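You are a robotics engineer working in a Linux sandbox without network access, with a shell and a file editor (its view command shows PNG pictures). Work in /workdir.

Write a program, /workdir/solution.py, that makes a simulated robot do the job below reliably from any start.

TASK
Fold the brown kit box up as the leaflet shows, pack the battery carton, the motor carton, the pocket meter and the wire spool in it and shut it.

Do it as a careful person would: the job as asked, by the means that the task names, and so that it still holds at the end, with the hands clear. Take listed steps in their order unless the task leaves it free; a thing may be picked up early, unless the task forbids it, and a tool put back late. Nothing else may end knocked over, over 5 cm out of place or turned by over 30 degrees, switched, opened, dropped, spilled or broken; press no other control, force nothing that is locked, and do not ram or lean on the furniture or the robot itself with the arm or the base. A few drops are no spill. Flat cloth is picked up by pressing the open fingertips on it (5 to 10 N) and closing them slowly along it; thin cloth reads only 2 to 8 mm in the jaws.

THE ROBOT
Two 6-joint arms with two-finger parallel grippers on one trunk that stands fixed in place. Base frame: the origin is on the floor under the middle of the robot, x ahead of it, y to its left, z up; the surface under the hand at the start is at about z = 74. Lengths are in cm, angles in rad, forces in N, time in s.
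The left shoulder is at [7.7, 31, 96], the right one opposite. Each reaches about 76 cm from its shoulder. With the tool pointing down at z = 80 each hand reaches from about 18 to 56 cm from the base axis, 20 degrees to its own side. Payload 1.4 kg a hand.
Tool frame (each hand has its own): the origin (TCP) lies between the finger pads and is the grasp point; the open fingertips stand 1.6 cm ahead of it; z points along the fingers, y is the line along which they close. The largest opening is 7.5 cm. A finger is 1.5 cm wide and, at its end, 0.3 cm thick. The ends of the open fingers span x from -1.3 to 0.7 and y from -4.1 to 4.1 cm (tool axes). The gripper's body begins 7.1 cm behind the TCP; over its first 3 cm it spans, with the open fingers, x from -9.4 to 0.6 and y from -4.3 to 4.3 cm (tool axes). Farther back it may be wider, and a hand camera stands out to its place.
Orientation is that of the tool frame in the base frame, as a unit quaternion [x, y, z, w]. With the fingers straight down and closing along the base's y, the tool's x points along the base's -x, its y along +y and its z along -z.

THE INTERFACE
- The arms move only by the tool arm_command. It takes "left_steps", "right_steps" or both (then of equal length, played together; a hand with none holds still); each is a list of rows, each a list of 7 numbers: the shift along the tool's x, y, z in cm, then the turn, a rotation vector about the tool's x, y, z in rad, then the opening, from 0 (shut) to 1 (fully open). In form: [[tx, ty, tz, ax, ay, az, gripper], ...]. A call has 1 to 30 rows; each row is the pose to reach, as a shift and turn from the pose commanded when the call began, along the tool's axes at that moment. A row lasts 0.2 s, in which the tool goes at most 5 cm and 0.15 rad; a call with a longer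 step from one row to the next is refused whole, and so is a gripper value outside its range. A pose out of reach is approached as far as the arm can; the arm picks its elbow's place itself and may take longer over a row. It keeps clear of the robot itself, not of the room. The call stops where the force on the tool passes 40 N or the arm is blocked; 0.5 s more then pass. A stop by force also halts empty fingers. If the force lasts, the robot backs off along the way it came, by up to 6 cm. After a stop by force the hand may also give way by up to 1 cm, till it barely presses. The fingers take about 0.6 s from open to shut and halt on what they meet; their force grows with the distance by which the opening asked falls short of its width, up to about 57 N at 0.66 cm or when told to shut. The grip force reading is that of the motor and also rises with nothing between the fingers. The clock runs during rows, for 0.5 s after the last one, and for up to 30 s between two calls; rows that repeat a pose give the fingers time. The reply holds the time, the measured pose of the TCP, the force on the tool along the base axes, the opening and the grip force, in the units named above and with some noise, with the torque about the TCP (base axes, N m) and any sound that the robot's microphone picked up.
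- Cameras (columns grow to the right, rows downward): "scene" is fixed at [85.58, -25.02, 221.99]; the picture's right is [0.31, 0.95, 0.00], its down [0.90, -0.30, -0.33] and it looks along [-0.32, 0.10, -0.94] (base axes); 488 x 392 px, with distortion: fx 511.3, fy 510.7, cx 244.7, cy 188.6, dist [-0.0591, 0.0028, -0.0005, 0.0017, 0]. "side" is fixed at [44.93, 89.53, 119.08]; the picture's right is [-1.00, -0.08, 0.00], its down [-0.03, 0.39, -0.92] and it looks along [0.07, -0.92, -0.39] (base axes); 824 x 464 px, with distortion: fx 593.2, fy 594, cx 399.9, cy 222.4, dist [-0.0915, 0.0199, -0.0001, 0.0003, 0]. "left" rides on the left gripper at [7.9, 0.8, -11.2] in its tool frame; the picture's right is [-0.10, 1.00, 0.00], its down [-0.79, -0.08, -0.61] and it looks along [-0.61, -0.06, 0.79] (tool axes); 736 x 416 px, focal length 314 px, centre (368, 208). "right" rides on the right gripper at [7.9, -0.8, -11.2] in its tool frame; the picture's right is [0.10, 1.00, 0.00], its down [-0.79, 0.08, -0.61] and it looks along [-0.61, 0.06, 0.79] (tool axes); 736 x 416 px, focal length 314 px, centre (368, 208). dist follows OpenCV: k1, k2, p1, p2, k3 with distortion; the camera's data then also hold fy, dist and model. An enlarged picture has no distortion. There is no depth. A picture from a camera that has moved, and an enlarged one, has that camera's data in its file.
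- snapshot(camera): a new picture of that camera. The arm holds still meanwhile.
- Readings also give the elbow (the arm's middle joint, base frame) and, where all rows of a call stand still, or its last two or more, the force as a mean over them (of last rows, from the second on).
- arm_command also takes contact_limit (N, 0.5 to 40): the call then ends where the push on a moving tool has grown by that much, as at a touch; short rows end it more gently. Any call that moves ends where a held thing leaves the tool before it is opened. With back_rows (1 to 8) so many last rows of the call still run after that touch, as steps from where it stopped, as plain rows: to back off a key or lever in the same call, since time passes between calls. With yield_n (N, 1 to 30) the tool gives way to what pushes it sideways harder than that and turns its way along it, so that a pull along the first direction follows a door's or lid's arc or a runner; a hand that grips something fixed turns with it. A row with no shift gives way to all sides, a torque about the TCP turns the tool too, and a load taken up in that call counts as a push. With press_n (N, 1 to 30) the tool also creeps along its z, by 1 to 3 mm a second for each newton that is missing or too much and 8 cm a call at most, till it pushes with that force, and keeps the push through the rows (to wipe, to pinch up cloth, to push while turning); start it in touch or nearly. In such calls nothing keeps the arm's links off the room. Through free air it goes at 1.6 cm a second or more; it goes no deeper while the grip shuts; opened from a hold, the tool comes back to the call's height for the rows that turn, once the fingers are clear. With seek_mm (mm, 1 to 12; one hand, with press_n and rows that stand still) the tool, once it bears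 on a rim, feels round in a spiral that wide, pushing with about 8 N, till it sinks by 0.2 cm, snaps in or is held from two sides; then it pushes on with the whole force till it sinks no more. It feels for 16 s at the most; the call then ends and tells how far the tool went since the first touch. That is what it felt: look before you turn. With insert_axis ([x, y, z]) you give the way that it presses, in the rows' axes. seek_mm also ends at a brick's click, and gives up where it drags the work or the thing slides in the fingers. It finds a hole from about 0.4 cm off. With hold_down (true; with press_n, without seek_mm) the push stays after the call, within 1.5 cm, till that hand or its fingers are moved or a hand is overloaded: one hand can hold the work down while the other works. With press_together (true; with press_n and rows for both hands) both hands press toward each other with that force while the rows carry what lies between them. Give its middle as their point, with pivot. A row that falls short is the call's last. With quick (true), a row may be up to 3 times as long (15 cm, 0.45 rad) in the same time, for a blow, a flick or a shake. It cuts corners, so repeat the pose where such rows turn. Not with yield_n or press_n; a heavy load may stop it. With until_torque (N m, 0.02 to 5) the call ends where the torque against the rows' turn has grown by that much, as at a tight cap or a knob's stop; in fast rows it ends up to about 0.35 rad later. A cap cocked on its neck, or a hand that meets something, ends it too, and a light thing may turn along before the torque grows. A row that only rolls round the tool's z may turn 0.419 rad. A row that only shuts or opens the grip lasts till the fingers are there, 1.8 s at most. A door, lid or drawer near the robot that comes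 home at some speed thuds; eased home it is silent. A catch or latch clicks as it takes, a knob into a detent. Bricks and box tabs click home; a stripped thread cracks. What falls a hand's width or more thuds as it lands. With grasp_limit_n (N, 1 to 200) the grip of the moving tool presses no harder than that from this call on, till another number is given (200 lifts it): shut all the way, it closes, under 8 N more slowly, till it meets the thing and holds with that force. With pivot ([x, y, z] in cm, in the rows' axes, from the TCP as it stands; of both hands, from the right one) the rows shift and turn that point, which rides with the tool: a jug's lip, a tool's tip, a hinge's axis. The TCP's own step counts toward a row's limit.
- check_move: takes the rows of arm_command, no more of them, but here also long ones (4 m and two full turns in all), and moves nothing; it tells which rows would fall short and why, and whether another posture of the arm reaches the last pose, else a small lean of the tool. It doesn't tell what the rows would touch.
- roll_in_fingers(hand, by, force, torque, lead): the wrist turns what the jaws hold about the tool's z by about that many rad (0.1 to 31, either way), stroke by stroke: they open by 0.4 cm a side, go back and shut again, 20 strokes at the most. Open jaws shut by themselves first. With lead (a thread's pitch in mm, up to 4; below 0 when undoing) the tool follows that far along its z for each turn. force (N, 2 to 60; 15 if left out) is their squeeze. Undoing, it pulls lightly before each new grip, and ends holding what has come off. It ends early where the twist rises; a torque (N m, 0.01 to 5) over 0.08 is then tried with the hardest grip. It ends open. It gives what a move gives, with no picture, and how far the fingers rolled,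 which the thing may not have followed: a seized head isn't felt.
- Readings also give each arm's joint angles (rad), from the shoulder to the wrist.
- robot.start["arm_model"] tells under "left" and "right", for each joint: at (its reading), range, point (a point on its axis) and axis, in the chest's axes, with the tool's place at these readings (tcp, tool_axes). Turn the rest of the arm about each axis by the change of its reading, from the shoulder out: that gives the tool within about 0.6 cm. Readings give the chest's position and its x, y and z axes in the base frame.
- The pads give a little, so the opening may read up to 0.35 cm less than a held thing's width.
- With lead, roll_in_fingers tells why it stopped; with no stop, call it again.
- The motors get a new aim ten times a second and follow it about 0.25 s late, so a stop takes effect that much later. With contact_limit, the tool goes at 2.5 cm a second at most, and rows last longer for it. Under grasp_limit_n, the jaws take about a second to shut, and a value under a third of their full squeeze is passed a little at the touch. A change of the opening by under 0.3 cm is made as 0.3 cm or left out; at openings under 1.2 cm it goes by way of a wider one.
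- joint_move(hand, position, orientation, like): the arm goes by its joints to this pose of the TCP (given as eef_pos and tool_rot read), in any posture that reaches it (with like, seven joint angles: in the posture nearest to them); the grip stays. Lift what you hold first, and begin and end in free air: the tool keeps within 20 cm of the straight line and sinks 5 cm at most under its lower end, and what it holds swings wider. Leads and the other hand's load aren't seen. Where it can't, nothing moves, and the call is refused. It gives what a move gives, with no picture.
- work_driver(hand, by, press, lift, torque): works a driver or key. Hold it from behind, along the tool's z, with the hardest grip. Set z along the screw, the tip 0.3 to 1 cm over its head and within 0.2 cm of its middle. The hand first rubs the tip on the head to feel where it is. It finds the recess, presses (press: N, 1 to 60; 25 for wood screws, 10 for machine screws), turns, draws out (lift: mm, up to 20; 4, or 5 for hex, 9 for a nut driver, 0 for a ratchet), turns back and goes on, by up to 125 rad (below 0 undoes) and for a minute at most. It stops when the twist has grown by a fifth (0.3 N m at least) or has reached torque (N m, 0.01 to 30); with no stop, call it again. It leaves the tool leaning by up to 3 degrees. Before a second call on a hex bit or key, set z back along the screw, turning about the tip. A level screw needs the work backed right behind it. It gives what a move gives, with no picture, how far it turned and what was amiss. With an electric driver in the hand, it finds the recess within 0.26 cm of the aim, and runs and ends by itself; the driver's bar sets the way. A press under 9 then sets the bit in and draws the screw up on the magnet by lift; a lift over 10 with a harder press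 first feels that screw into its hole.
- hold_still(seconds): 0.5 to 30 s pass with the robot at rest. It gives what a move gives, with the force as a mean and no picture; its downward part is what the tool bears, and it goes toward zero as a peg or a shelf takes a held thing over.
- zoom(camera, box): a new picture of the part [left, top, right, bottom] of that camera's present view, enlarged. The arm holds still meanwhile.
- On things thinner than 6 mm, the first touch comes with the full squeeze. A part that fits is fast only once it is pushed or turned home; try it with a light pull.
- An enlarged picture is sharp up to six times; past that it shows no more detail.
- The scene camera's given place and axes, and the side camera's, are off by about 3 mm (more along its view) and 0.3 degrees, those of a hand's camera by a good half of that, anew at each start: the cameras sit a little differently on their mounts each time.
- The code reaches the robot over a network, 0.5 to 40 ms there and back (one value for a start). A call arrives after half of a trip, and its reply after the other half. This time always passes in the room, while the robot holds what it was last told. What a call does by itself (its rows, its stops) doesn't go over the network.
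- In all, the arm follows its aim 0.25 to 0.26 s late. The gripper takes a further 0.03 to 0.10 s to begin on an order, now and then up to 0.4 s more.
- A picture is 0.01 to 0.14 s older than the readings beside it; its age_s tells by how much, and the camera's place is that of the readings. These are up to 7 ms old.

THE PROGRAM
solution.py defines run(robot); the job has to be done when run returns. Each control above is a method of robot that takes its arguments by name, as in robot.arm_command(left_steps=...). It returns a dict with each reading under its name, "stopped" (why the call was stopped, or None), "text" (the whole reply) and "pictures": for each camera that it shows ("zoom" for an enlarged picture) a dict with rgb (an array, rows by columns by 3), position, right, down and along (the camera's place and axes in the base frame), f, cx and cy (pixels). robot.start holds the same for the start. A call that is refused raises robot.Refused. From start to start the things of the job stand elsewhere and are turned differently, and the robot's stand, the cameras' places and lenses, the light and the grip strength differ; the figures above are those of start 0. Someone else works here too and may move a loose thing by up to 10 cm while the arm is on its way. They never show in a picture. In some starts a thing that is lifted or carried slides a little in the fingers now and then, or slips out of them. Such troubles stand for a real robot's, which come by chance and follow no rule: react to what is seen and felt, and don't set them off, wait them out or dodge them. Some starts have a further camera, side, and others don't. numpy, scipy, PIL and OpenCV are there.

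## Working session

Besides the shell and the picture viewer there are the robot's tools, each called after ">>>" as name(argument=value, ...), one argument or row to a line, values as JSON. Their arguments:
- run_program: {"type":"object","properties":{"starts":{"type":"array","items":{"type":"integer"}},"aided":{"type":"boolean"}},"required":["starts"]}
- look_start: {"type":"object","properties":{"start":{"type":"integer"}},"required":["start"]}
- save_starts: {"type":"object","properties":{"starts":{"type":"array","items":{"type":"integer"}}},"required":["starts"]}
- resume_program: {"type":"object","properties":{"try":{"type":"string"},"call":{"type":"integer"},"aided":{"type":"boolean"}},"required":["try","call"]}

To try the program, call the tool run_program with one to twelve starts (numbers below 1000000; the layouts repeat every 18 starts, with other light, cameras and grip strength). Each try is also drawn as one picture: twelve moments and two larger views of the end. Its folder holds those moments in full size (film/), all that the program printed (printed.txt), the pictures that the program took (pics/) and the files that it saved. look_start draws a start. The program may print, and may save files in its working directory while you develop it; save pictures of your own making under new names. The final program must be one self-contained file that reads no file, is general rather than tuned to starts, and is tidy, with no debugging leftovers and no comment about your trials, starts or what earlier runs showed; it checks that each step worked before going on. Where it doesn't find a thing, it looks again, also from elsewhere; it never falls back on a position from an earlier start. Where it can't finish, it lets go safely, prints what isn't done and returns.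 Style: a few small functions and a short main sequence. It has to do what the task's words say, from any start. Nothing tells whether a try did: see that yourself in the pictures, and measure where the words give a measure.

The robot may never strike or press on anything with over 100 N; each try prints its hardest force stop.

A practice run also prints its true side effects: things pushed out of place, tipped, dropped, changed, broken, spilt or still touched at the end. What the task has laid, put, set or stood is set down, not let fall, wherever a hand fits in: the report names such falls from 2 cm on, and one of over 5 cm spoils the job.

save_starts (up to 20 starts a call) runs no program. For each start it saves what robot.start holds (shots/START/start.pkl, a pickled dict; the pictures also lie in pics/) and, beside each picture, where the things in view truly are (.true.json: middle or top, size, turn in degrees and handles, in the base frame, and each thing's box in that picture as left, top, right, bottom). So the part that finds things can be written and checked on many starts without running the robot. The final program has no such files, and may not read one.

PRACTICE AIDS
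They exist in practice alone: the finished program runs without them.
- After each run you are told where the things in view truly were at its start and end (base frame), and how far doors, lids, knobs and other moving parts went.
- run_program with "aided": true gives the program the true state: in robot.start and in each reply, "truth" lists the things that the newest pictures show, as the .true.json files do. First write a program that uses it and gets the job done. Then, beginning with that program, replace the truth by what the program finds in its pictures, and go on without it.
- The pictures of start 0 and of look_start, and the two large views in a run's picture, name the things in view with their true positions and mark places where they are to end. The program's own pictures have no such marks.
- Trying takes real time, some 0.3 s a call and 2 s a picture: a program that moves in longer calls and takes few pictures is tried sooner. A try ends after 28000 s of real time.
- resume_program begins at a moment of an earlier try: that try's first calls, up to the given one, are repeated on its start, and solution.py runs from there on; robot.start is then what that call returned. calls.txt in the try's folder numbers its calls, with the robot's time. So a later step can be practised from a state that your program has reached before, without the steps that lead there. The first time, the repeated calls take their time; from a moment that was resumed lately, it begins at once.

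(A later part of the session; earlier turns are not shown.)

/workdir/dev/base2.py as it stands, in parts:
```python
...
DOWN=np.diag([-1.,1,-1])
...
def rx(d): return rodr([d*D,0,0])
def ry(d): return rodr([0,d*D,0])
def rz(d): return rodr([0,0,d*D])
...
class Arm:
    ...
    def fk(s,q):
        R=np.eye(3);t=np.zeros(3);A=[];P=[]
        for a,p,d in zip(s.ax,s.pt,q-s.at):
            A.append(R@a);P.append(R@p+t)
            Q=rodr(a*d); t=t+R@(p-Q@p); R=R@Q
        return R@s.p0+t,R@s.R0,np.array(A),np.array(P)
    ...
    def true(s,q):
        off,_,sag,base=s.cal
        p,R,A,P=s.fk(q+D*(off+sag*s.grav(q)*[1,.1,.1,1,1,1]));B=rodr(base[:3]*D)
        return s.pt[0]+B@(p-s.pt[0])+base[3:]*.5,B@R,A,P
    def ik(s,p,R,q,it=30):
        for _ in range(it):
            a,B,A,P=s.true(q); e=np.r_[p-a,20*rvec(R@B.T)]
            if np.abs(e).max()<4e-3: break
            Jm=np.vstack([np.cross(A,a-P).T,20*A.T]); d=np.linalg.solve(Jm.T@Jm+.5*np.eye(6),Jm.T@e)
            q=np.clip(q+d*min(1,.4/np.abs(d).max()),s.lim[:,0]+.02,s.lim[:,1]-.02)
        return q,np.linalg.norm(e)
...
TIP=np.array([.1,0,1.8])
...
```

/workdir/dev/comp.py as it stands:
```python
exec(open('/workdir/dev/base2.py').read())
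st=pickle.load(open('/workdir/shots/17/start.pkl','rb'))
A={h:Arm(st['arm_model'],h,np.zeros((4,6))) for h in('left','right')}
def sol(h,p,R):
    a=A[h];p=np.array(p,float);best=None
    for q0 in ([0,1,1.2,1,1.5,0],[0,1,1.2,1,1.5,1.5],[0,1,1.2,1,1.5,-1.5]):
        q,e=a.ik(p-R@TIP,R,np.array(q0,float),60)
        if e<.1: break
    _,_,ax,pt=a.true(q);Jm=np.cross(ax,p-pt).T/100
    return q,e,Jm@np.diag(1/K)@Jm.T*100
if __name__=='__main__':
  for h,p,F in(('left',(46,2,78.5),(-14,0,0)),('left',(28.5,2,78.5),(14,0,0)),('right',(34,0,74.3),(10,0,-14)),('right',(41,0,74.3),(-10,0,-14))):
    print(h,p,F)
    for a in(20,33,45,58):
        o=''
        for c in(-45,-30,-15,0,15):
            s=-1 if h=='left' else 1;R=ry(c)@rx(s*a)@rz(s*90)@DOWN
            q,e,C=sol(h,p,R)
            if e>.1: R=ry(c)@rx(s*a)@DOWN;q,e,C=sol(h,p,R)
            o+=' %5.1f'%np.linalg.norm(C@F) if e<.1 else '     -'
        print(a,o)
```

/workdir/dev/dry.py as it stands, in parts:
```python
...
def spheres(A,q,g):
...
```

View /workdir/start0/pics/000_side.png

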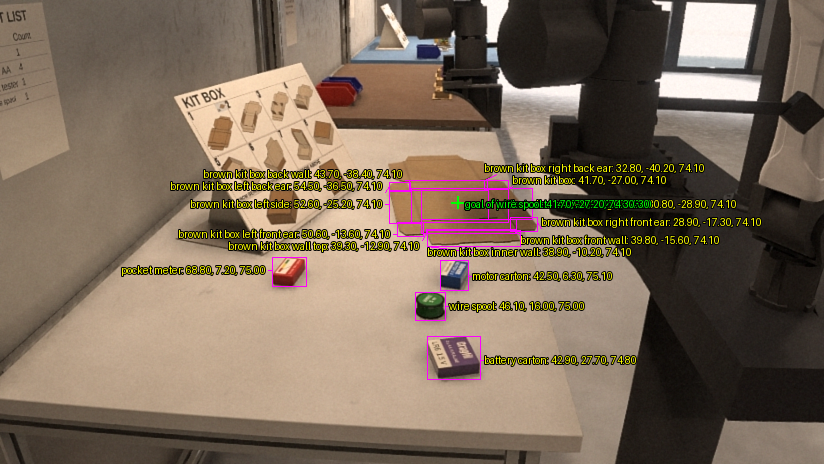

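```bash
cd /workdir; for f in e3 e4 e5 e6 e7 e8 e9 e10 e11 e12; do echo "== $f"; cat dev/$f.py | cut -c1-220 | head -22; done | head -190
```

```text
== e3
TIP=(.1,0,1.6)
def run(robot):
    b=Bot(robot,CAL17); b.setbox()
    RL=rx(-35)@rz(-90)@DOWN
    RR=ry(-12)@rz(90)@DOWN
    b.move(left=b.at((5,6,12),RL,0,TIP),right=b.at((-15,-3,10),RR,0,TIP))
    b.move(left=b.at((5,6,1),RL,0,TIP),right=b.at((-14.5,-3,1),RR,0,TIP),hold=1)
    b.rep('above','left','right')
    for z in(.5,0,-.5,-1):
        b.move(left=b.at((5,6,z),RL,0,TIP),right=b.at((-14.5,-3,max(z,-.5)),RR,0,TIP),v=3,hold=2)
        b.rep('z%.1f'%z,'left','right')
    b.zoom('side',b.O+b.RB@[-9,0,2],14); robot.snapshot(camera='right')
    for x in(-14,-13.5,-13,-12.5):
        b.move(right=b.at((x,-3,-.3),RR,0,TIP),v=3,hold=1); b.rep('x%.1f'%x,'right')
    for a in range(0,141,10):
        b.move(right=b.at((-8.65-3.9*np.cos(a*D),-3,3.9*np.sin(a*D)),RR,0,TIP),v=3,hold=1); b.rep('a%d'%a,'right')
        if a in(20,50,90,120): b.zoom('side',b.O+b.RB@[-9,0,2],14)
        if a in(90,110,130,140):
            g=b.goal('right')
            b.move(right=b.at((-14,-3,1),RR,0,TIP),v=6,hold=1) if 0 else b.play({'right':[b.at((-8.65-3.5*np.cos(t*D),-3,3.5*np.sin(t*D)),RR,0,TIP) for t in np.linspace(a,10,12)]}); b.rep('  back')
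            b.last=robot.hold_still(seconds=5);b.rep('  +5s')
            b.play({'right':[b.at((-8.65-3.5*np.cos(t*D),-3,3.5*np.sin(t*D)),RR,0,TIP) for t in np.linspace(10,a,12)]})
== e4
TIP=(.1,0,1.8)
def run(robot):
    b=Bot(robot,CAL17); b.setbox()
    RL=rx(-20)@rz(-90)@DOWN
    b.move(left=b.at((0,4,6),RL,0,TIP),right=b.at((0,-38,12),DOWN,0,TIP))
    b.move(left=b.at((0,-2,-2),RL,0,TIP),v=5)
    R=rx(55)@DOWN;g=.6;off=(.1,-3.75*g,1.8);e=-35.25
    def go(y,z,tag,v=2):
        b.move(right=b.at((0,y,z),R,g,off),v=v,hold=1); b.rep(tag,'right')
    go(e-1,3,'',15);go(e-1,-.3,'');robot.snapshot(camera='scene')
    go(e+1.5,-.3,'push')
    for z in(.3,.6,.9,1.2,1.5,2,2.5): go(e+1.5,z,'z%.1f'%z)
    robot.snapshot(camera='right')
    for a in (10,15,20,30,40,50,60,70):
        go(-12-21*np.cos(a*D),23*np.sin(a*D),'a%d'%a,5)
        if a in (20,50): robot.snapshot(camera='side');robot.snapshot(camera='scene')
    for a in (60,50,40,30,20,10):
        go(-12-21*np.cos(a*D),23*np.sin(a*D),'a%d'%a,5)
    go(-40,3,'off',10);robot.snapshot(camera='side');robot.snapshot(camera='scene')
    b.last=robot.hold_still(seconds=10);b.rep('10s')
== e5
TIP=(.1,0,1.8)
def run(robot):
    b=Bot(robot,CAL17); b.setbox()
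    b.move(left=b.at((2,24,18),DOWN,1,TIP),right=b.at((-5,-22,18),DOWN,1,TIP)); robot.snapshot(camera='scene')
    for h,s,F in(('right',-1,10),('left',1,6)):
        c=(b.truth()['box']['centre']-b.O)@b.RB
        def pose(a,gap,z=0,g=None):
            R=ry(-s*a)@rz(90)@DOWN
            return b.at((c[0]+s*7.3,c[1],.28+z),R,gap/7.5 if g is None else g,(.1,s*gap/2,1.8))
        b.move(**{h:pose(-3,7.3,6)}); b.move(**{h:pose(-3,7.3,.5)},hold=1);b.rep('over',h)
        b.move(**{h:pose(-3,7.3,-2.5)},v=3,hold=1);b.rep('down',h)
        b.play({h:[pose(-3,6.2,-2.5,0)]*8},dict(grasp_limit_n=F));b.rep('shut %s %s'%(b.last[h+'_finger_gap'],b.last[h+'_finger_force']),h)
        robot.snapshot(camera=h);robot.snapshot(camera='scene')
        for a in(2,6,10,15,20,25,30):
            b.move(**{h:pose(a,b.last[h+'_finger_gap'],-2.5,0)},v=3,w=.2,hold=1) if 0 else b.play({h:[pose(a,b.last[h+'_finger_gap'],-2.5,0)]*3})
            b.rep('a%d %s %s'%(a,b.last[h+'_finger_gap'],b.last[h+'_finger_force']),h)
        robot.snapshot(camera=h);b.zoom('side',b.O+[s*9,0,2],12);robot.snapshot(camera='scene')
        gap=b.last[h+'_finger_gap']
        b.play({h:[pose(30,gap,z,1) for z in np.linspace(-2.5,6,12)]});b.rep('open',h)
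        b.move(**{h:b.at((s*3,s*23,18),DOWN,1,TIP)});robot.snapshot(camera='scene');b.rep('away')
== e6
TIP=(.1,0,1.8)
def run(robot):
    b=Bot(robot,CAL17); b.setbox()
    RL=rz(-90)@DOWN
    b.move(left=(np.array([38,14,83.]),DOWN,1),right=(np.array([38,-14,90.]),DOWN,1))
    def look():
        c=robot.snapshot(camera='left')['pictures']['left']; b.cams=dict(left=c)
        p,R=b.pose('right');pl,Rl=b.pose('left');p0,R0=b.A['left'].fk(np.array(b.last['left_joint angles'])[J])[:2]
        P=p0+R0@Rl.T@(p+R@[0,0,1]-pl); b.say(np.linalg.norm(P-c['position']),(P-c['position'])@R/np.linalg.norm(P-c['position']))
        b.zoom('left',P,3.2)
    b.move(left=(np.array([38,8,80.]),rx(-25)@RL,1))
    b.move(right=(np.array([38,-5,89.]),rx(10)@rz(0)@DOWN,.15),hold=2);look()
    b.move(right=(np.array([38,-5,89.]),rx(30)@rz(90)@DOWN,.15),hold=2);look()
    b.move(right=(np.array([38,-5,89.]),rx(30)@rz(45)@DOWN,.15),hold=2);look()
    c=robot.snapshot(camera='right')['pictures']['right']
    robot.zoom(camera='right',box=[310,130,430,198])
== e7
TIP=(.1,0,1.8)
def run(robot):
    b=Bot(robot,CAL17); b.setbox()
    RL=rx(-35)@rz(-90)@DOWN
    a=20;R=ry(-a)@rz(90)@DOWN;g=.8;off=(.1,3.75*g,1.8);e=-13.45
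    b.move(left=b.at((4,5,6),RL,0,TIP),right=b.at((e-1,-5,8),R,g,off))
    b.move(left=b.at((4,5,-6),RL,0,TIP),v=5)
    def go(x,z,tag,v=2,**k):
        b.move(right=b.at((x,-5,z),R,g,off),v=v,hold=1,**k); b.rep(tag,'right')
    go(e-1,2,'',15);go(e-1,-.3,'');robot.snapshot(camera='scene');robot.snapshot(camera='right')
    go(e+2.5,-.3,'push',left=b.at((3,5,-6),RL,0,TIP))
    for z in(.3,.6,.9,1.2,1.5,2,2.5): go(e+2.5,z,'z%.1f'%z)
    robot.snapshot(camera='right')
    go(e+2.5,1.5,'dn')
    for x in(-10,-9):
        go(x,2,'x%.1f'%x);go(-13.5,1,'back',5)
    robot.snapshot(camera='right')
    g=0;off=TIP;go(-14,3,"shut",8)
    for x,z in((-8,3),(-7,2.8),(-6,2),(-5,1)):
        go(-9,3,'',5);go(x,z,'x%.1f'%x,3);go(-9,3,'',5);go(-13.5,3,'back',5)
    robot.snapshot(camera='right')
    b.last=robot.hold_still(seconds=10);b.rep('10s')
== e8
TIP=(.1,0,1.8)
def run(robot):
    b=Bot(robot,CAL17); b.setbox()
    b.move(right=(np.array([35,-35,95.]),DOWN,1))
    for R in (DOWN,rx(-30)@rz(-90)@DOWN):
        b.move(left=b.at((0,-45+45,6),R,0,TIP))
        for p in((0,0,1),(0,0,-1),(0,0,-2),(0,0,-4),(0,0,-6),(1,0,-6),(-1,0,-6),(0,1,-6),(0,-1,-6),(0,0,-4),(0,0,-2),(0,0,2)):
            b.move(left=b.at(p,R,0,TIP),v=5,hold=4);b.rep(str(p),'left')
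== e9
def run(robot):
    b=Bot(robot,CAL17); b.setbox()
    H=G((7,0,.35),rx(-35)@rz(-20)@DOWN)
    e=-13.45;g=.8;P=G((e-1,0,.1),rx(25)@ry(-12)@rz(90)@DOWN,g,off=(.1,3.75*g,1.8))
    b.move(left=H.by(0,0,5),right=P.by(0,0,7))
    b.move(left=[H,H.but(F=(0,0,-20))],v=5,hold=1);b.rep('hold','left');b.setbox()
    def go(P,tag,v=2,**k):
        b.move(right=P,v=v,hold=1,**k); b.rep(tag,'right')
    b.move(right=P.by(0,0,1.5));b.move(right=P.but(F=(0,0,-2)),v=3);robot.snapshot(camera='scene');robot.snapshot(camera='right')
    go(P.by(1.1,0,0,F=(1,0,-2)),'touch')
    go(P.by(1.1,0,0,F=(6,0,-3)),'push',left=H.but(F=(-3,0,-20)))
    for z in(-1,1,2,3,4,5): go(P.by(1.1,0,.1*z,F=(6,0,z*.8)),'z%.1f'%z)
    robot.snapshot(camera='right')
    go(P.by(2.5,0,1.8),'dn',left=H.but(F=(0,0,-20)))
    for x in(4.5,5.5):
        go(P.by(x,0,1.8),'x%.1f'%x);go(P.by(1,0,.8),'back',5)
    robot.snapshot(camera='right')
    if b.truth()["right side"]["now"]<5 and not hasattr(robot,"G"): return
    P=G((0,0,0),P.R);go(P.by(-14,0,3),'shut',8)
    for x,z in((-8,3),(-7,2.8),(-6,2),(-5,1)):
        go([P.by(-9,0,3),P.by(x,0,z)],'x%.1f'%x,4);go([P.by(-9,0,3),P.by(-13.5,0,3)],'back',5)
    robot.snapshot(camera='right')
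== e10
def run(robot):
    b=Bot(robot,CAL17); b.setbox()
    H=G((0,-25,.35),rx(-38)@rz(-20)@DOWN)
    e=-35.25;g=.7
    b.move(right=G((0,e-10,10),rx(30)@DOWN,g))
    b.move(left=H.by(0,0,5))
    b.move(left=[H,H.but(F=(0,0,-13))],v=5,hold=1);b.rep('hold','left');b.setbox();robot.snapshot(camera='scene')
    for a,F,g in((15,6,.7),(30,6,.7),(45,6,.7),(30,6,0),(45,6,0),(55,6,0),(55,3,.7),(55,6,.7),(55,10,.7),(30,10,.7)):
        P=G((0,e,.15+.3*np.sin(a*D)),rx(a)@DOWN,g,off=(.1,-3.75*g,1.8))
        b.move(right=[P.by(0,-1,2.5),P.by(0,-.5,.5)]);b.move(right=[P.by(0,-.5,0,F=(0,0,-1)),P.by(0,0,0,F=(0,2,-1))],v=2,hold=1)
        b.move(right=P.but(F=(0,F,-1)),left=H.but(F=(0,-F*.7,-13)),hold=2);b.rep('a%d F%d g%.1f'%(a,F,g),'right')
        for z in(1,2,3,4,6):
            b.move(right=P.by(0,0,.05*z,F=(0,F,.6*z)),hold=1)
            t=b.pose('right');t=(t[0]+t[1]@P.off-b.O)@b.RB;T=b.truth()
            print(end='');b.log.write(' (%.2f %.2f %.1f)'%(t[1]-e,t[2],b.ang('lid flap')))
            if t[1]>e+1.3 or b.ang('lid flap')>8: break
        b.say('')
        b.move(right=[P.by(0,-1,1),P.by(0,-1,3.5)],left=H.but(F=(0,0,-13)))
        if b.ang('lid flap')>1:
            b.rep('rest');Q=G((0,e+1,0),P.R,g,off=P.off);b.move(right=[Q.by(0,0,4),Q.by(0,0,.5,F=(0,0,-6)),Q.by(0,0,3)],v=6);b.rep('flat')
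== e11
def run(robot):
    b=Bot(robot,CAL17); b.setbox()
    H=G((0,-20,.35),rx(-38)@rz(-20)@DOWN)
    e=-35.25;g=.7
    b.move(right=G((0,e-10,10),rx(30)@DOWN,g))
    b.move(left=H.by(0,0,5))
    b.move(left=[H,H.but(F=(0,0,-13))],v=5,hold=1);b.setbox();robot.snapshot(camera='scene')
    def tr(P,F,tag,back=True):
        b.move(right=[P.by(0,-1,2.5),P.by(0,-.5,.5)]);b.move(right=[P.by(0,-.5,0,F=(0,0,-1)),P.by(0,0,0,F=(0,2,-1))],v=2,hold=1)
        b.move(right=P.but(F=(0,F,-1)),left=H.but(F=(0,-F*.7,-13)),hold=2);b.rep(tag,'right')
        for z in(.5,1,1.5,2,3,4):
            b.move(right=P.by(0,0,.1*z,F=(0,F,.5*z)),hold=1)
            t=b.pose('right');t=(t[0]+t[1]@P.off-b.O)@b.RB
            b.log.write(' (%.2f %.2f %.1f %.1f)'%(t[1]-e,t[2],b.ang('lid flap'),b.ang('lid')))
            if t[1]>e+1. or b.ang('lid flap')>6: break
        b.say('')
        if back: b.move(right=[P.by(0,-1,1),P.by(0,-1,3.5)],left=H.but(F=(0,0,-13)))
    for a,F in((6,2.5),(6,5),(15,2.5)):
        tr(G((0,e,.15+.3*np.sin(a*D)),rx(a)@DOWN,1,off=(.1,-3.75,1.8)),F,'a%d F%.1f'%(a,F))
    for a in(0,-15):
        tr(G((3,e,.15),rx(a)@rz(-90)@DOWN,0.2,off=(.6,0,1.8)),4,'straight%d'%a) if a==0 else 0
    a=55;P=G((0,e,.15+.3*np.sin(a*D)),rx(a)@DOWN,g,off=(.1,-3.75*g,1.8))
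== e12
def run(robot):
    b=Bot(robot,CAL17); b.setbox()
    H=G((7.5,0,.35),rx(-40)@rz(-90)@DOWN)
    e=-13.45;g=1;a=5;P=G((e,0,.1),ry(-a)@rz(90)@DOWN,g,off=(.1,3.75*g,1.8))
    b.move(left=H.by(0,0,5),right=P.by(-1,0,7))
    b.move(left=[H,H.but(F=(0,0,-16))],v=5,hold=1);b.setbox()
    def go(P,tag,v=2,**k):
        b.move(right=P,v=v,hold=1,**k); b.rep(tag,'right')
```

```bash
cd /workdir; for r in 007 008; do echo == $r; cat runs/${r}*/log.txt runs/${r}*/printed.txt 2>/dev/null| cut -c1-230 | head -36; done; ls runs/008*; 
```

```text
== 007
above  |l p[5.13 5.98 1.15] e[ 0.12 -0.02  0.15] F[ 0. -1.  0.] g0.0 |r p[-14.68  -2.95   1.09] e[-0.18  0.04  0.09] F[-1.  1.  1.] g0.0
z0.5  |l p[5.16 5.97 0.67] e[ 0.14 -0.02  0.17] F[ 1. -0.  2.] g0.0 |r p[-14.68  -2.98   0.58] e[-0.18  0.02  0.08] F[-1. -0.  1.] g0.0
z0.0  |l p[5.18 5.96 0.64] e[ 0.17 -0.03  0.64] F[-2.  1.  4.] g0.0 |r p[-14.54  -2.89   0.23] e[-0.03  0.11  0.24] F[-1. -1.  2.] g0.0
z-0.5  B[ 0.1 -0.  -0. ] -178.0 t0 |l p[5.15 5.96 0.58] e[ 0.14 -0.03  1.07] F[-2.  0.  5.] g0.0 |r p[-14.63  -2.91   0.2 ] e[-0.12  0.09  0.7 ] F[-1. -2.  4.] g0.0
z-1.0  B[ 0.1 -0.  -0. ] -179.0 t0 |l p[5.25 5.86 0.56] e[ 0.24 -0.13  1.55] F[-4.  2.  7.] g0.0 |r p[-14.63  -2.91   0.2 ] e[-0.12  0.09  0.7 ] F[-2. -1.  5.] g0.0
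x-14.0  B[ 0.1 -0.  -0. ] -179.0 t0 |r p[-14.18  -3.02   0.22] e[-0.18 -0.02  0.52] F[-1. -3.  3.] g0.0
x-13.5  B[ 0.1 -0.  -0. ] -179.0 t0 |r p[-14.07  -2.99   0.21] e[-0.56  0.02  0.51] F[-4. -2.  4.] g0.0
x-13.0  B[ 0.1 -0.  -0. ] -179.0 t0 |r p[-13.48  -3.17   0.19] e[-0.45 -0.15  0.49] F[-4. -4.  4.] g0.0
x-12.5  B[ 0.1 -0.  -0. ] -179.0 t0 |r p[-13.47  -3.15   0.23] e[-0.93 -0.12  0.53] F[-3.  1.  3.] g0.0
a0  B[ 0.1 -0.  -0. ] -179.0 t0 |r p[-13.5   -3.13   0.22] e[-0.91 -0.11  0.22] F[-2.  2.  2.] g0.0
a10  B[ 0.1 -0.1 -0. ] -179.0 t0 |r p[-13.22  -3.27   0.3 ] e[-0.69 -0.25 -0.37] F[-1.  1. -1.] g0.0
a20  B[ 0.2 -0.1 -0. ] -178.0 t0 |r p[-12.69  -2.98   0.95] e[-0.35  0.02 -0.38] F[ 1.  3. -2.] g0.0
a30  B[ 0.2 -0.1 -0. ] -178.0 t0 |r p[-12.33  -2.95   1.59] e[-0.28  0.05 -0.36] F[-0.  1. -1.] g0.0
a40  B[ 0.2 -0.1 -0. ] -178.0 t0 |r p[-11.99  -2.94   2.08] e[-0.33  0.06 -0.43] F[ 0.  1. -1.] g0.0
a50  B[ 0.2 -0.1 -0. ] -178.0 t0 |r p[-11.47  -2.97   2.64] e[-0.3   0.03 -0.34] F[-1.  1. -1.] g0.0
a60  B[ 0.2 -0.1 -0. ] -178.0 t0 |r p[-10.86  -2.96   3.1 ] e[-0.25  0.04 -0.28] F[-0. -0. -1.] g0.0
a70  B[ 0.2 -0.1 -0. ] -178.0 t0 |r p[-10.15  -2.97   3.48] e[-0.16  0.04 -0.18] F[ 0.  2. -0.] g0.0
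a80  B[ 0.2 -0.1 -0. ] -178.0 t0 |r p[-9.46 -2.87  3.9 ] e[-0.13  0.13  0.06] F[-2. -1.  0.] g0.0
a90  B[ 0.2 -0.1 -0. ] -178.0 t0 |r p[-8.76 -2.77  4.07] e[-0.11  0.22  0.16] F[-1. -1. -1.] g0.0
  back  B[ 0.2 -0.1 -0. ] -178.0 t0
  +5s  B[ 0.2 -0.1 -0. ] -178.0 t0
a100  B[ 0.2 -0.1 -0. ] -178.0 t0 |r p[-8.08 -2.87  4.02] e[-0.11  0.12  0.18] F[-2. -2.  1.] g0.0
a110  B[ 0.2 -0.1 -0. ] -178.0 t0 |r p[-7.39 -2.85  3.81] e[-0.08  0.15  0.14] F[-1. -0.  0.] g0.0
  back  B[ 0.2 -0.1 -0. ] -178.0 t0
  +5s  B[ 0.2 -0.1 -0. ] -178.0 t0
a120  B[ 0.3 -0.1 -0. ] -178.0 t0 |r p[-6.81 -2.84  3.57] e[-0.11  0.16  0.19] F[-2. -1.  0.] g0.0
a130  B[ 0.3 -0.1 -0. ] -178.0 t0 |r p[-6.29 -3.    3.17] e[-0.16  0.01  0.18] F[-1. -2.  1.] g0.0
  back  B[ 0.3 -0.1 -0. ] -178.0 t0
  +5s  B[ 0.3 -0.2 -0. ] -178.0 t0
a140  B[ 0.3 -0.2 -0. ] -178.0 t0 |r p[-5.7  -3.    2.66] e[-0.04  0.01  0.15] F[-2. -1. -0.] g0.0
  back  B[ 0.3 -0.2 -0. ] -178.0 t0
  +5s  B[ 0.3 -0.2 -0. ] -178.0 t0
== 008
flat25 push  B[ 0.1 -0.  -0. ] -178.0 t0 |r p[  0.42 -35.15   0.28] e[ 0.39 -0.99  0.41] F[ 3. -4.  2.] g0.0
   up.5  B[ 0.1 -0.  -0. ] -178.0 t0 |r p[  0.36 -35.17   0.36] e[ 0.33 -1.01 -0.3 ] F[ 3. -4. -1.] g0.0
   up1.2  B[ 0.1 -0.  -0. ] -178.0 t0 |r p[ -0.09 -34.46   1.02] e[-0.08 -0.31 -0.36] F[-0. -1. -0.] g0.0
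   off  B[ 0.1 -0.  -0. ] -178.0 t0
flat40 push  B[ 0.1 -0.  -0. ] -178.0 t0 |r p[  0.39 -35.19   0.29] e[ 0.37 -0.99  0.45] F[ 2. -4.  2.] g0.0
   up.5  B[ 0.1 -0.  -0. ] -178.0 t0 |r p[  0.4  -35.15   0.38] e[ 0.37 -0.94 -0.25] F[ 2. -4. -1.] g0.0
   up1.2  B[ 0.1 -0.  -0. ] -178.0 t0 |r p[ -0.02 -34.67   0.88] e[-0.02 -0.47 -0.45] F[ 2. -2. -1.] g0.0
   off  B[ 0.1 -0.  -0. ] -178.0 t0
pad0 push  B[ 0.1 -0.  -0. ] -178.0 t0 |r p[  0.05 -32.57   0.53] e[ 0.04 -1.51  0.63] F[-1. -4.  4.] g6.0
   up.5  B[ 0.1 -0.  -0. ] -178.0 t0 |r p[  0.   -31.35   0.64] e[ 0.   -0.34 -0.06] F[ 0.  0. -0.] g6.0
   up1.2  B[ 0.1 -0.  -0. ] -178.0 t0 |r p[ -0.15 -31.3    1.18] e[-0.14 -0.28 -0.22] F[-0. -0. -2.] g6.0
   off  B[ 0.1 -0.  -0. ] -178.0 t0
pad20 push  B[ 0.1 -0.  -0. ] -178.0 t0 |r p[  0.29 -32.22   1.25] e[ 0.28 -0.93  0.33] F[ 3. -5.  2.] g6.0
   up.5  B[ 0.1 -0.  -0. ] -178.0 t0 |r p[  0.23 -32.15   1.49] e[ 0.21 -0.87 -0.23] F[ 3. -2. -2.] g6.0
   up1.2 ld=1 B[ 0.1 -0.  -0. ] -178.0 t0 |r p[  0.14 -32.15   2.  ] e[ 0.13 -0.86 -0.41] F[-1. -2. -0.] g6.0
   off  B[ 0.1 -0.  -0. ] -178.0 t0
pad40 push  B[ 0.1 -0.  -0. ] -178.0 t0 |r p[  0.4  -32.73   2.24] e[ 0.38 -0.87  0.45] F[ 1. -3.  3.] g6.0
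   up.5  B[ 0.1 -0.  -0. ] -178.0 t0 |r p[  0.12 -32.65   2.28] e[ 0.1  -0.78 -0.31] F[-1. -3.  1.] g6.0
   up1.2  B[ 0.1 -0.  -0. ] -178.0 t0 |r p[ -0.12 -32.2    2.86] e[-0.12 -0.34 -0.44] F[ 1. -1. -1.] g6.0
   off  B[ 0.1 -0.  -0. ] -178.0 t0
pad55 push  B[ 0.1 -0.  -0. ] -178.0 t0 |r p[  0.28 -33.45   2.85] e[ 0.25 -0.97  0.56] F[ 2. -5.  3.] g6.0
   up.5  B[ 0.1 -0.  -0. ] -178.0 t0 |r p[  0.28 -33.24   2.95] e[ 0.25 -0.76 -0.14] F[ 7. -8. -3.] g6.0
   up1.2 ld=1 B[ 0.1 -0.  -0. ] -178.0 t0 |r p[  0.24 -33.27   3.26] e[ 0.21 -0.79 -0.53] F[ 0. -4. -2.] g6.0
   off  B[ 0.1 -0.  -0. ] -179.0 t0
slant25 push  B[ 0.1 -0.  -0. ] -179.0 t0 |r p[  0.48 -34.92   0.53] e[ 0.43 -1.12  0.49] F[ 1. -5.  3.] g0.0
   up.5  B[ 0.1 -0.  -0. ] -179.0 t0 |r p[  0.33 -34.64   0.68] e[ 0.3  -0.84 -0.16] F[-1. -2.  2.] g0.0
   up1.2  B[ 0.1 -0.  -0. ] -179.0 t0 |r p[ -0.31 -33.92   1.04] e[-0.3  -0.13 -0.5 ] F[ 0. -1. -0.] g0.0
   off  B[ 0.1 -0.  -0. ] -179.0 t0
flat55 push  B[ 0.1 -0.  -0. ] -179.0 t0 |r p[  0.34 -35.19   0.35] e[ 0.31 -0.96  0.55] F[ 1. -5.  1.] g0.0
   up.5  B[ 0.1 -0.  -0. ] -179.0 t0 |r p[  0.29 -35.16   0.38] e[ 0.26 -0.93 -0.22] F[-0. -2. -0.] g0.0
   up1.2 ld=1 B[ 0.1 -0.  -0. ] -179.0 t0 |r p[  0.29 -35.16   0.82] e[ 0.25 -0.93 -0.48] F[ 1. -4. -1.] g0.0
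   off  B[ 0.1 -0.  -0. ] -179.0 t0
calls.txt
film
film.png
log.txt
pics
printed.txt
solution.py
```

```bash
cd /workdir; for r in 029 030; do echo == $r; grep -v '!!' runs/${r}*/log.txt | cut -c1-230 | tail -18; done; cat dev/fitcal2.py dev/e2.py
```

```text
== 029
#18 a33 c0 N7  |l 13.3,7.4,0.20 e-0.4,-0.1,0.1 F6,-1,2
 (-0.18 0.19 0.2) (-0.15 0.24 0.6) (-0.20 0.34 2.3) (-0.14 0.49 3.4) (-0.24 0.69 5.9) (-0.21 0.93 8.5) (-0.21 1.22 10.2)#25 
#29 a33 c0 N10  |l 13.2,7.2,0.12 e-0.6,-0.3,-0.0 F9,-0,1
 (-0.34 0.15 0.8) (-0.27 0.28 0.7) (-0.27 0.28 0.8) (-0.23 0.48 1.6) (-0.32 0.68 5.2) (-0.32 0.83 6.5) (-0.45 1.26 12.6)#36 
#40 a43 c8 N7  |l 13.4,7.2,0.35 e-0.4,-0.3,0.2 F10,-1,1
 (-0.01 0.44 -0.0) (-0.03 0.39 0.6) (0.01 0.49 0.7) (-0.08 0.53 1.4) (-0.05 0.82 4.1) (-0.17 1.14 8.0) (-5.43 1.40 -0.0)#47 
#51 a43 c8 N10  |l 13.3,7.2,0.25 e-0.5,-0.3,0.1 F7,-0,3
 (-0.16 0.31 0.2) (-0.16 0.40 0.3) (-0.13 0.50 1.4) (-0.11 0.60 1.9) (-0.14 0.85 4.8) (-0.24 1.15 9.1) (-0.23 1.19 9.3)#58 
#62 a43 c0 N8  |l 13.3,7.4,0.29 e-0.5,-0.1,0.2 F7,0,2
 (-0.25 0.38 1.3) (-0.25 0.38 1.5) (-0.15 0.47 2.2) (-0.21 0.47 2.2) (-0.19 0.73 4.5) (-0.23 0.96 7.4) (-0.20 1.27 10.1)#69 
#73 a20 c-8 N8  |l 13.2,7.4,-0.01 e-0.5,-0.1,-0.1 F9,-1,2
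 (-0.19 0.20 1.9) (-0.22 0.28 2.5) (-0.23 0.27 2.6) (-0.16 0.47 4.0) (-0.24 0.60 6.1) (-0.29 0.76 8.8) (-0.34 1.21 13.1)#80 
#84 a33 c-8 N8  |l 13.1,7.3,0.13 e-0.6,-0.2,-0.0 F8,0,3
 (-0.31 0.12 0.0) (-0.20 0.32 1.0) (-0.26 0.36 1.8) (-0.28 0.58 4.1) (-0.29 0.66 5.7) (-0.28 0.97 7.3) (-0.37 1.13 10.7)#91 
== 030
#19 t4 [-9.08  0.    0.81] err 7.2 rot 0.26 dq [ 0.03  0.01  0.04  0.19 -0.06  0.04]  |l 13.2,7.3,0.25 e-0.3,-0.2,-0.2 F9,0,-2
#20 t8 [-9.31  0.    1.6 ] err 6.9 rot 0.26 dq [ 0.03  0.01  0.03  0.19 -0.07  0.04] LS=4 |l 13.1,7.2,0.54 e-0.4,-0.3,-0.3 F9,-0,-3
#21 t12 [-9.7   0.    2.35] err 6.9 rot 0.26 dq [ 0.03  0.    0.03  0.19 -0.08  0.04] LS=8 |l 13.1,7.3,0.91 e-0.3,-0.2,-0.2 F9,-1,-2
#22 t16 [-9.97  0.    2.11] err 7.2 rot 0.27 dq [ 0.03 -0.    0.04  0.19 -0.08  0.05] LS=10 |l 13.1,7.3,1.11 e-0.3,-0.2,-0.4 F9,-0,-2
#23 t20 [-10.19   0.     1.68] err 7.6 rot 0.29 dq [ 0.03  0.    0.03  0.21 -0.08  0.04] LS=13 |l 13.0,7.4,1.36 e-0.2,-0.1,-0.4 F11,-1,-3
#24 t25 [-9.63  0.    1.48] err 7.3 rot 0.28 dq [ 0.03  0.    0.03  0.21 -0.09  0.05] LS=16 |l 13.0,7.4,1.57 e-0.1,-0.1,-0.6 F12,-1,-3
#25 t30 [-9.12  0.    1.39] err 0.5 rot 0.02 dq [ 0.    0.   -0.01  0.01 -0.01  0.  ] LS=2 |l 6.1,7.9,0.55 e-6.8,0.4,-2.0 F-1,1,-1
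import sys;sys.path.insert(0,'/workdir/dev')
from fitcal import *
def grav(K,q):
    p,R,Jm,P=K.fk(q,True); A=Jm[3:].T
    cs=[(P[1]+P[2])/2,(P[2]+P[3])/2,(P[3]+P[4])/2,p+R@[-4.4,0,-10]]; ms=[1.47,.98,.5,1.0]; first=[1,2,3,5]
    t=np.zeros(6)
    for c,m,f in zip(cs,ms,first):
        for j in range(f+1): t[j]+=A[j]@np.cross((c-P[j])/100,[0,0,-9.81*m])
    return t
def sk(v): return np.array([[0,-v[2],v[1]],[v[2],0,-v[0]],[-v[1],v[0],0]])
D=np.pi/180
def tw(c,p): # [rot about p, shift] -> camera delta
    return np.block([[np.eye(3),np.zeros((3,3))],[-sk(c-p),np.eye(3)]])
for st in(14,17,2):
  log,start=pickle.load(open(f'tmp/cal{st}.pkl','rb'))
  T={t['name']:t for t in start['truth']};O=np.array(T['brown kit box']['centre'])
  K={h:Kin(start,h) for h in('left','right')}
  log=[L for L in log if L['med']<.2]
  for L in log:
      k=K[L['h']];g=grav(k,L['q']);_,_,Jm,_=k.fk(L['q'],True);sg=np.sign(L['qc']-L['q']);c=L['pic']['position']
      f=lambda x:((project(cam_with(L['pic'],x),L['P'])-L['m'])*L['n']).sum(1)
      Jx=np.array([(f(L['x']+e*1e-5)-f(L['x']))/1e-5 for e in np.eye(6)]).T
      C=np.linalg.inv(Jx.T@Jx)+np.diag([(.05*D)**2]*3+[.03**2]*3); L['W']=np.linalg.cholesky(np.linalg.inv(C)).T
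      Jc=tw(c,L['p'])@np.vstack([Jm[3:],Jm[:3]]); RR=np.kron(np.eye(2),L['R'])
      L['F']=dict(off=Jc*D,cam=RR*[.2*D,.2*D,.2*D,.2,.2,.2],sag=Jc*g*[1,.1,.1,1,1,1]*D,base=tw(c,k.pt[0])*[D,D,D,.5,.5,.5],bl=Jc*sg*D*.3,gain=Jc*(L['q']-k.at)*D,
        tool=tw(c,L['p'])@RR*[D,D,D,.3,.3,.3],gs=Jc*np.tanh(g/.2)*D)
      L['B']=(tw(c,O)*[D*.3,0,D*.3,.03,.03,0])[:,2:5]
  for use in('off cam','off cam sag','off cam base','off cam sag base','off cam sag base bl','off cam sag base gain','off cam sag base tool','off cam gs base','off cam sag base bl tool gain'):
      u=use.split();n=6*len(u)
      def row(L):
          A=np.zeros((6,2*n+3));i=int(L['h']=='left');A[:,i*n:i*n+n]=np.hstack([L['F'][k] for k in u]);A[:,-3:]=L['B'];return A
      A=[row(L) for L in log];w=np.ones(len(log))
      for _ in range(6):
          M=np.vstack([a*L['W']@r for a,L,r in zip(w,log,A)]+[np.eye(2*n+3)]);y=np.concatenate([a*L['W']@L['x'] for a,L in zip(w,log)]+[np.zeros(2*n+3)])
          x=np.linalg.lstsq(M,y,rcond=None)[0]
          chi=np.array([np.linalg.norm(L['W']@(r@x-L['x'])) for L,r in zip(log,A)]);w=1/np.sqrt(1+(chi/4)**2)
      print(st,use,'chi med %.2f'%np.median(chi),'prior %.1f'%(x@x))
      if use=='off cam sag base bl':
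          for y in x[:-3].reshape(2,-1,6): print('   ',*y)
      if use=='off cam sag base': print('CAL%d='%st,np.round(x[:-3].reshape(2,-1,6),3).tolist(),x[-3:]*[.3,.03,.03])
def run(robot):
    b=Bot(robot); b.cams=robot.start['pictures']
    T={t['name']:t for t in robot.start['truth']}
    box=T['brown kit box']; c=np.array(box['centre']); RB=rz(box['yaw']+180)
    K={h:Kin(robot.start,h) for h in b.cmd}
    rng=np.random.default_rng(1)
    park={'left':np.array([28,45,98.]),'right':np.array([25,-55,98.])}
    log=[]
    for h,o in(('right','left'),('left','right')):
        b.move(**{o:(park[o],DOWN,1)})
        q=np.array(b.last[h+'_joint angles'])[J]
        n=0
        for _ in range(3000):
            sg=1 if h=='left' else -1
            R=rodr(np.r_[rng.uniform(-.7,.7,2),0])@rz(rng.uniform(-90,90)-sg*40)@DOWN
            look=R@[-.61,0,.79]; look=R@[-.45,0,.89]
            if look[2]>-.6: continue
            aim=c+RB@[rng.uniform(-6,6),rng.uniform(-12,12),0]
            p=aim-look*rng.uniform(20,30)-R@[7.9,0,-11.2]
            if p[2]<81 or (p+R@[-9.4,0,-7])[2]<84 or p[0]>52 or p[0]<24: continue
            p0,R0,_=b.cmd[h]; rv=rvec(R0.T@R); qq=q; ok=True
            for k in np.linspace(0,1,8)[1:]:
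                qq,e=K[h].ik(p0+(p-p0)*k,R0@rodr(rv*k),qq,15)
                if e>.05 or K[h].margin(qq)<.08 or qq[2]<.4: ok=False;break
            if not ok: continue
            q=qq
            r=b.move(**{h:(p,R,1)},hold=2)
            pic=robot.snapshot(camera=h)['pictures'][h]
            qr=np.array(r[h+'_joint angles'])[J]
            pf,Rf=K[h].fk(qr); pr,Rr=b.pose(h)
            print(h,'err',pr-p,'rerr',np.degrees(rvec(Rr@R.T)),'dq',np.degrees(qr-q),'fk',pf-pr,np.degrees(rvec(Rf@Rr.T)),r[h+'_contact_force'],[k for k in r if 'reach' in k])
            log.append(dict(h=h,q=qr,qc=q,p=pr,R=Rr,pic=pic))
            n+=1
            if n==16: break
        b.move(**{h:(np.array([34,sg*20,96.]),DOWN,1)})
    pickle.dump((log,robot.start),open('cal.pkl','wb'))
```

```bash
cd /workdir; for r in runs/0*; do grep -l "grasp_limit_n=F" $r/solution.py; done; r=$(dirname $(grep -l "grasp_limit_n=F" runs/*/solution.py | head -1)); cat $r/log.txt $r/printed.txt | cut -c1-200 | head -30; cat dev/fitcal.py dev/outline.py
```

```text
runs/011_start17/solution.py
over  |r -11.01,-0.02,0.91 e-0.06,-0.02,0.32 F1,1,0
down  |r -10.96,0.04,0.08 e-0.01,0.04,2.49 F-2,-4,9
shut 4.59 4.7 RS=0.6 |r -10.76,0.11,0.06 e-0.37,0.12,2.44 F1,4,10
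a2 2.84 0.0  B1.0,0.2,-0.0 y-179 t0 |r -9.80,0.28,0.17 e-0.22,0.28,2.31 F-5,-7,8
a6 0.1 0.0  B0.7,0.3,-0.0 y-178 t0 |r -8.77,0.39,0.26 e-0.07,0.38,2.33 F6,6,6
a10 0.07 0.1  B0.7,0.3,-0.0 y-178 t0 |r -8.61,0.33,0.19 e-1.20,0.32,2.39 F-4,-1,7
a15 0.07 0.1  B0.7,0.3,-0.0 y-178 t0 |r -8.62,0.38,0.18 e-1.21,0.36,2.37 F-1,1,7
IK short right 1.13 [ 0.85  1.61  0.15  1.52  1.27 -0.81]
IK short right 1.13 [ 0.85  1.61  0.15  1.52  1.27 -0.81]
IK short right 1.13 [ 0.85  1.61  0.15  1.52  1.27 -0.81]
a20 0.07 0.0 FW=0.3 RBE=0.2 RFE=0.2 B1.8,0.8,-0.0 y-179 t0 |r -8.02,0.54,-0.54 e-2.72,-1.72,2.70 F1,3,5
IK short right 2.47 [ 0.83  1.62  0.15  1.52  1.22 -0.84]
IK short right 2.47 [ 0.83  1.62  0.15  1.52  1.22 -0.84]
IK short right 2.47 [ 0.83  1.62  0.15  1.52  1.22 -0.84]
a25 0.07 0.1 FW=0.3 RBE=0.2 RFE=0.2 B1.8,0.8,-0.0 y-179 t0 |r -7.14,1.44,0.21 e-1.88,-0.79,3.88 F-2,-2,11
IK short right 4.41 [ 0.81  1.63  0.15  1.52  1.17 -0.88]
IK short right 4.41 [ 0.81  1.63  0.15  1.52  1.17 -0.88]
IK short right 4.41 [ 0.81  1.63  0.15  1.52  1.17 -0.88]
a30 0.07 0.0 FW=0.3 RBE=0.2 RFE=0.2 B1.8,0.8,-0.0 y-179 t0 |r -7.20,1.49,0.26 e-1.94,-0.69,4.23 F-2,-0,12
IK short right 4.41 [ 0.81  1.63  0.15  1.52  1.17 -0.88]
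IK short right 4.67 [ 0.81  1.61  0.15  1.52  1.17 -0.88]
IK short right 4.95 [ 0.81  1.6   0.15  1.52  1.17 -0.88]
IK short right 5.24 [ 0.81  1.58  0.15  1.52  1.17 -0.88]
IK short right 5.55 [ 0.81  1.57  0.15  1.52  1.17 -0.88]
IK short right 5.87 [ 0.81  1.55  0.15  1.52  1.17 -0.88]
IK short right 6.2 [ 0.81  1.53  0.15  1.52  1.17 -0.88]
IK short right 6.55 [ 0.81  1.52  0.15  1.52  1.17 -0.88]
IK short right 6.9 [ 0.81  1.5   0.15  1.52  1.17 -0.88]
IK short right 7.27 [ 0.81  1.49  0.15  1.52  1.17 -0.88]
IK short right 7.64 [ 0.8   1.47  0.15  1.52  1.17 -0.88]
import sys;sys.path.insert(0,'/workdir/dev')
from viz import *
from outline import *
import pickle
exec(open('/workdir/dev/base0.py').read());exec(open('/workdir/dev/kin.py').read())
from scipy.optimize import least_squares
def samples(step=.4):
    P=[];N=[]
    for a,b in zip(OUT,np.roll(OUT,-1,0)):
        L=np.linalg.norm(b-a)
        if L<1.2: continue
        d=(b-a)/L;n=np.array([-d[1],d[0]])
        for t in np.arange(.4,L-.3,step):
            p=a+d*t
            if cv2.pointPolygonTest(OUT.astype(np.float32),tuple(p+n*.7),False)>0: continue
            P.append(p);N.append(n)
    return np.c_[P,np.zeros(len(P))],np.c_[N,np.zeros(len(P))]
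SP,SN=samples()
def cam_with(c,x):
    Q=rodr(x[:3]);d=dict(c);d['position']=c['position']+x[3:6]
    for k in('right','down','along'): d[k]=Q@c[k]
    return d
def measure(c,f,P,N,rng):
    H,W=f.shape[:2]
    uv=project(c,P);T=np.cross(N,[0,0,1.]);t=project(c,P+.05*T)-uv;n=np.c_[-t[:,1],t[:,0]];n/=np.linalg.norm(n,axis=1)[:,None]
    n*=np.sign(((project(c,P+.05*N)-uv)*n).sum(1))[:,None]
    s=np.arange(-rng-4,rng+4.1,.5)
    X=(uv[:,None]+s[None,:,None]*n[:,None]).astype(np.float32)
    v=cv2.remap(f,X[...,0],X[...,1],cv2.INTER_LINEAR)
    ok=((P-c['position'])@c['along']>3)&(X[...,0].min(1)>0)&(X[...,0].max(1)<W-1)&(X[...,1].min(1)>0)&(X[...,1].max(1)<H-1)
    br=(v[...,0]-v[...,2])/(v[...,0]+v[...,2]+20)
    g=br[:,:-8]-br[:,8:]; g[(v[:,:-8,0]<45)|(v[:,8:,0]<45)]=0
    g=g[:,4:-4];k=g.argmax(1);r=np.arange(len(k))
    ok&=g[r,k]>.1
    idx=k[:,None]+8+np.arange(-4,5); gg=np.clip(br[r[:,None],idx-1]-br[r[:,None],idx+1],0,None)**2
    off=(gg*s[idx]).sum(1)/(gg.sum(1)+1e-9)
    return uv+off[:,None]*n,n,ok
def fitpic(c,O,RB):
    f=cv2.GaussianBlur(c['rgb'].astype(np.float32),(0,0),.8)
    x=np.zeros(6);N=SN@RB.T
    for rng,pr in((25,1),(15,.5),(8,.2),(4,.05),(3,.05)):
        P=O+SP@RB.T;P[:,2]=np.where(((c['position']-P)*N).sum(1)>0,74.0,74.28)
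        m,n,ok=measure(cam_with(c,x),f,P,N,rng)
        res=lambda x:np.r_[((project(cam_with(c,x),P[ok])-m[ok])*n[ok]).sum(1),x[:3]*50*pr,x[3:]*2*pr]
        s=least_squares(res,x,loss='cauchy',f_scale=rng/5);x=s.x
    return x,P[ok],m[ok],n[ok],np.median(np.abs(s.fun)),np.sqrt(np.diag(np.linalg.inv(s.jac.T@s.jac)))
if __name__=='__main__':
  for st in(14,17,2):
    log,start=pickle.load(open(f'runs/004_start{st}/cal.pkl','rb'))
    T={t['name']:t for t in start['truth']};box=T['brown kit box']; O=np.array(box['centre']); RB=rz(box['yaw']+180)
    for L in log:
        c=L['pic'];x,P,m,n,med,sd=fitpic(c,O,RB)
        L.update(x=x,P=P,m=m,n=n,sd=sd,med=med)
        tcp=c['position']+x[3:]+rodr(x[:3])@(L['p']-c['position'])
        if st==14: print(L['h'][0],len(P),'%.2f'%med,'rot',np.degrees(x[:3]),'tool',np.degrees(L['R'].T@x[:3]),'tcp',tcp-L['p'],'sd%.1f'%np.degrees(sd[:3].max()))
    pickle.dump((log,start),open(f'tmp/cal{st}.pkl','wb'))
import numpy as np
HALF=[(0,19.27),(3.02,19.27),(3.2,19.58),(6.33,19.58),(6.5,19.27),(8.08,19.27),(8.38,14.08),(8.77,14.08),(8.77,8.92),(8.96,8.92),(8.96,14.82),(12.23,14.82),(13.24,12.88),(13.24,8.92),(13.44,8.92),(13.44,-8.92),(13.24,-8.92),(13.24,-12.38),(12.23,-14.35),(8.96,-14.35),(8.96,-8.92),(8.65,-8.92),(8.65,-14.04),(8.27,-14.04),(8.27,-14.62),(8.9,-14.75),(10.0,-15.4),(10.75,-16.3),(12.2,-18.98),(12.2,-29.06),(8.27,-30.58),(8.27,-31.3),(7.67,-31.3),(6.54,-35.25),(0,-35.25)]
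OUT=np.array(HALF[1:-1]+[(-x,y) for x,y in HALF[-2:0:-1]])
```

```bash
cd /workdir; cat > dev/feas.py <<'E'
exec(open('/workdir/dev/comp.py').read().split("if __name__")[0])
import sys;sys.path.insert(0,'/workdir/dev')
from dry import spheres
def marg(h,p,R,off=TIP,F=(0,0,0),M=(0,0,0),g=0):
    a=A[h];p=np.array(p,float)
    for q0 in ([0,1,1.2,1,1.5,0],[0,1,1.2,1,1.5,1.5],[0,1,1.2,1,1.5,-1.5]):
        q,e=a.ik(p-R@off,R,np.array(q0,float),60)
        if e<.1: break
    if e>.1: return None
    _,_,ax,pt=a.true(q);qc=q+(np.cross(ax,p-pt)@F+ax@M)/100/K
    m=np.min([np.minimum(x-a.lim[:,0],a.lim[:,1]-x)/D for x in(q,qc)],0)
    S=spheres(a,q,g);S2=spheres(a,qc,g)
    pl=min((np.linalg.norm(np.maximum(np.abs(s[:-5,:3]-[6,0,85.5])-[11.5,42,3.8],0),axis=1)-s[:-5,3]).min() for s in(S,S2))
    low=(np.delete(S,[0,1,2,11,12,13],0)@[0,0,1,-1]).min()-74
    return m.min(),m.argmin()+1,pl,low,np.linalg.norm(a.fk(qc)[0]-a.fk(q)[0])
def fmt(r): return '      -        ' if r is None else '%3.0f/J%d p%2.0f l%2.0f o%1.0f'%(r[0],r[1],min(r[2],99),r[3],r[4])
if __name__=='__main__':
  print(A['right'].lim/D)
  for s,x in((1,46),(-1,29)):
    for y in(-15,-5,5):
      for a in(0,15,30,42):
        print(s,y,a,' | '.join(fmt(marg('right',(x,y,74.3),ry(-s*f)@rx(a)@rz(90)@DOWN,F=(0,0,-25 if f<40 else -12))) for f in(-3,20,35,50,63)))
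E
python3 dev/feas.py
```

```text
[[-148.  173.]
 [ -88.  118.]
 [   2.  175.]
 [ -88.   88.]
 [   2.  178.]
 [-118.  118.]]
1 -15 0  36/J4 p18 l 5 o8 |  57/J6 p15 l 4 o12 |  47/J3 p 9 l 3 o15 |  39/J3 p 5 l 2 o8 |  21/J4 p 2 l 1 o7
1 -15 15  45/J4 p19 l 5 o8 |  50/J6 p13 l 5 o14 |  37/J3 p 8 l 4 o17 |  30/J3 p 4 l 2 o9 |   5/J4 p 1 l 1 o9
1 -15 30  43/J6 p19 l 5 o9 |  44/J6 p12 l 4 o15 |  32/J3 p 7 l 3 o19 |  23/J4 p 4 l 2 o10 |       -        
1 -15 42  39/J6 p19 l 3 o10 |  40/J6 p13 l 3 o15 |  33/J3 p 8 l 3 o18 |  20/J4 p 4 l 2 o10 |       -        
1 -5 0  23/J4 p13 l 5 o9 |  56/J4 p14 l 4 o12 |  64/J5 p 9 l 3 o14 |  53/J5 p 6 l 2 o7 |  43/J4 p 3 l 1 o7
1 -5 15  40/J4 p17 l 5 o10 |  62/J6 p13 l 5 o15 |  52/J3 p 8 l 4 o18 |  45/J3 p 5 l 2 o9 |  22/J4 p 2 l 1 o9
1 -5 30  50/J4 p18 l 5 o11 |  56/J3 p13 l 4 o17 |  43/J3 p 8 l 3 o20 |  31/J4 p 4 l 2 o11 |   8/J4 p 2 l 0 o11
1 -5 42  48/J5 p18 l 3 o13 |  51/J3 p12 l 3 o18 |  39/J3 p 7 l 3 o21 |  22/J4 p 5 l 2 o11 |       -        
1 5 0       -         |  39/J4 p10 l 4 o13 |  49/J2 p 8 l 3 o15 |  48/J5 p 6 l 2 o8 |  38/J5 p 3 l 1 o8
1 5 15  24/J4 p10 l 5 o11 |  55/J2 p12 l 5 o16 |  59/J2 p 8 l 4 o19 |  61/J2 p 5 l 2 o10 |  42/J4 p 2 l 1 o9
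1 5 30  44/J4 p15 l 5 o14 |  61/J2 p12 l 4 o19 |  60/J3 p 7 l 3 o22 |  45/J4 p 5 l 2 o11 |  24/J4 p 2 l 0 o11
1 5 42  52/J5 p15 l 3 o16 |  62/J2 p11 l 3 o21 |  53/J3 p 7 l 3 o24 |  32/J4 p 5 l 2 o13 |  14/J4 p 3 l-0 o13
-1 -15 0  43/J3 p 5 l 5 o4 |  39/J4 p11 l 4 o5 |  20/J4 p13 l 3 o9 |       -         |       -        
-1 -15 15  32/J3 p 3 l 5 o6 |  47/J4 p10 l 5 o4 |  27/J4 p13 l 4 o8 |   7/J4 p13 l 2 o6 |       -        
-1 -15 30  25/J3 p 2 l 5 o8 |  47/J6 p10 l 4 o5 |  34/J4 p13 l 3 o8 |  13/J4 p13 l 2 o5 |       -        
-1 -15 42  22/J3 p 2 l 3 o8 |  42/J6 p10 l 2 o6 |  37/J6 p12 l 2 o8 |  17/J4 p13 l 1 o5 |       -        
-1 -5 0  56/J4 p 5 l 5 o5 |  31/J4 p11 l 4 o6 |  11/J4 p13 l 3 o9 |       -         |       -        
-1 -5 15  48/J3 p 3 l 5 o8 |  46/J4 p10 l 5 o5 |  26/J4 p13 l 4 o8 |   2/J4 p13 l 2 o6 |       -        
-1 -5 30  35/J3 p 2 l 5 o11 |  53/J5 p 9 l 4 o6 |  40/J4 p13 l 3 o8 |  17/J4 p13 l 2 o5 |       -        
-1 -5 42  27/J3 p 2 l 3 o12 |  43/J5 p 9 l 2 o8 |  36/J5 p12 l 2 o8 |  29/J4 p13 l 1 o5 |   6/J4 p13 l-0 o5
-1 5 0  42/J4 p 6 l 5 o7 |  16/J4 p10 l 4 o8 |       -         |       -         |       -        
-1 5 15  60/J4 p 4 l 5 o9 |  39/J4 p10 l 5 o7 |  17/J4 p11 l 4 o9 |       -         |       -        
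-1 5 30  53/J3 p 3 l 5 o13 |  54/J5 p 9 l 4 o9 |  42/J4 p13 l 3 o9 |  17/J4 p13 l 2 o6 |       -        
-1 5 42  42/J3 p 3 l 3 o15 |  46/J5 p 8 l 2 o11 |  36/J5 p12 l 2 o10 |  27/J5 p13 l 1 o6 |  17/J4 p12 l-0 o6
```

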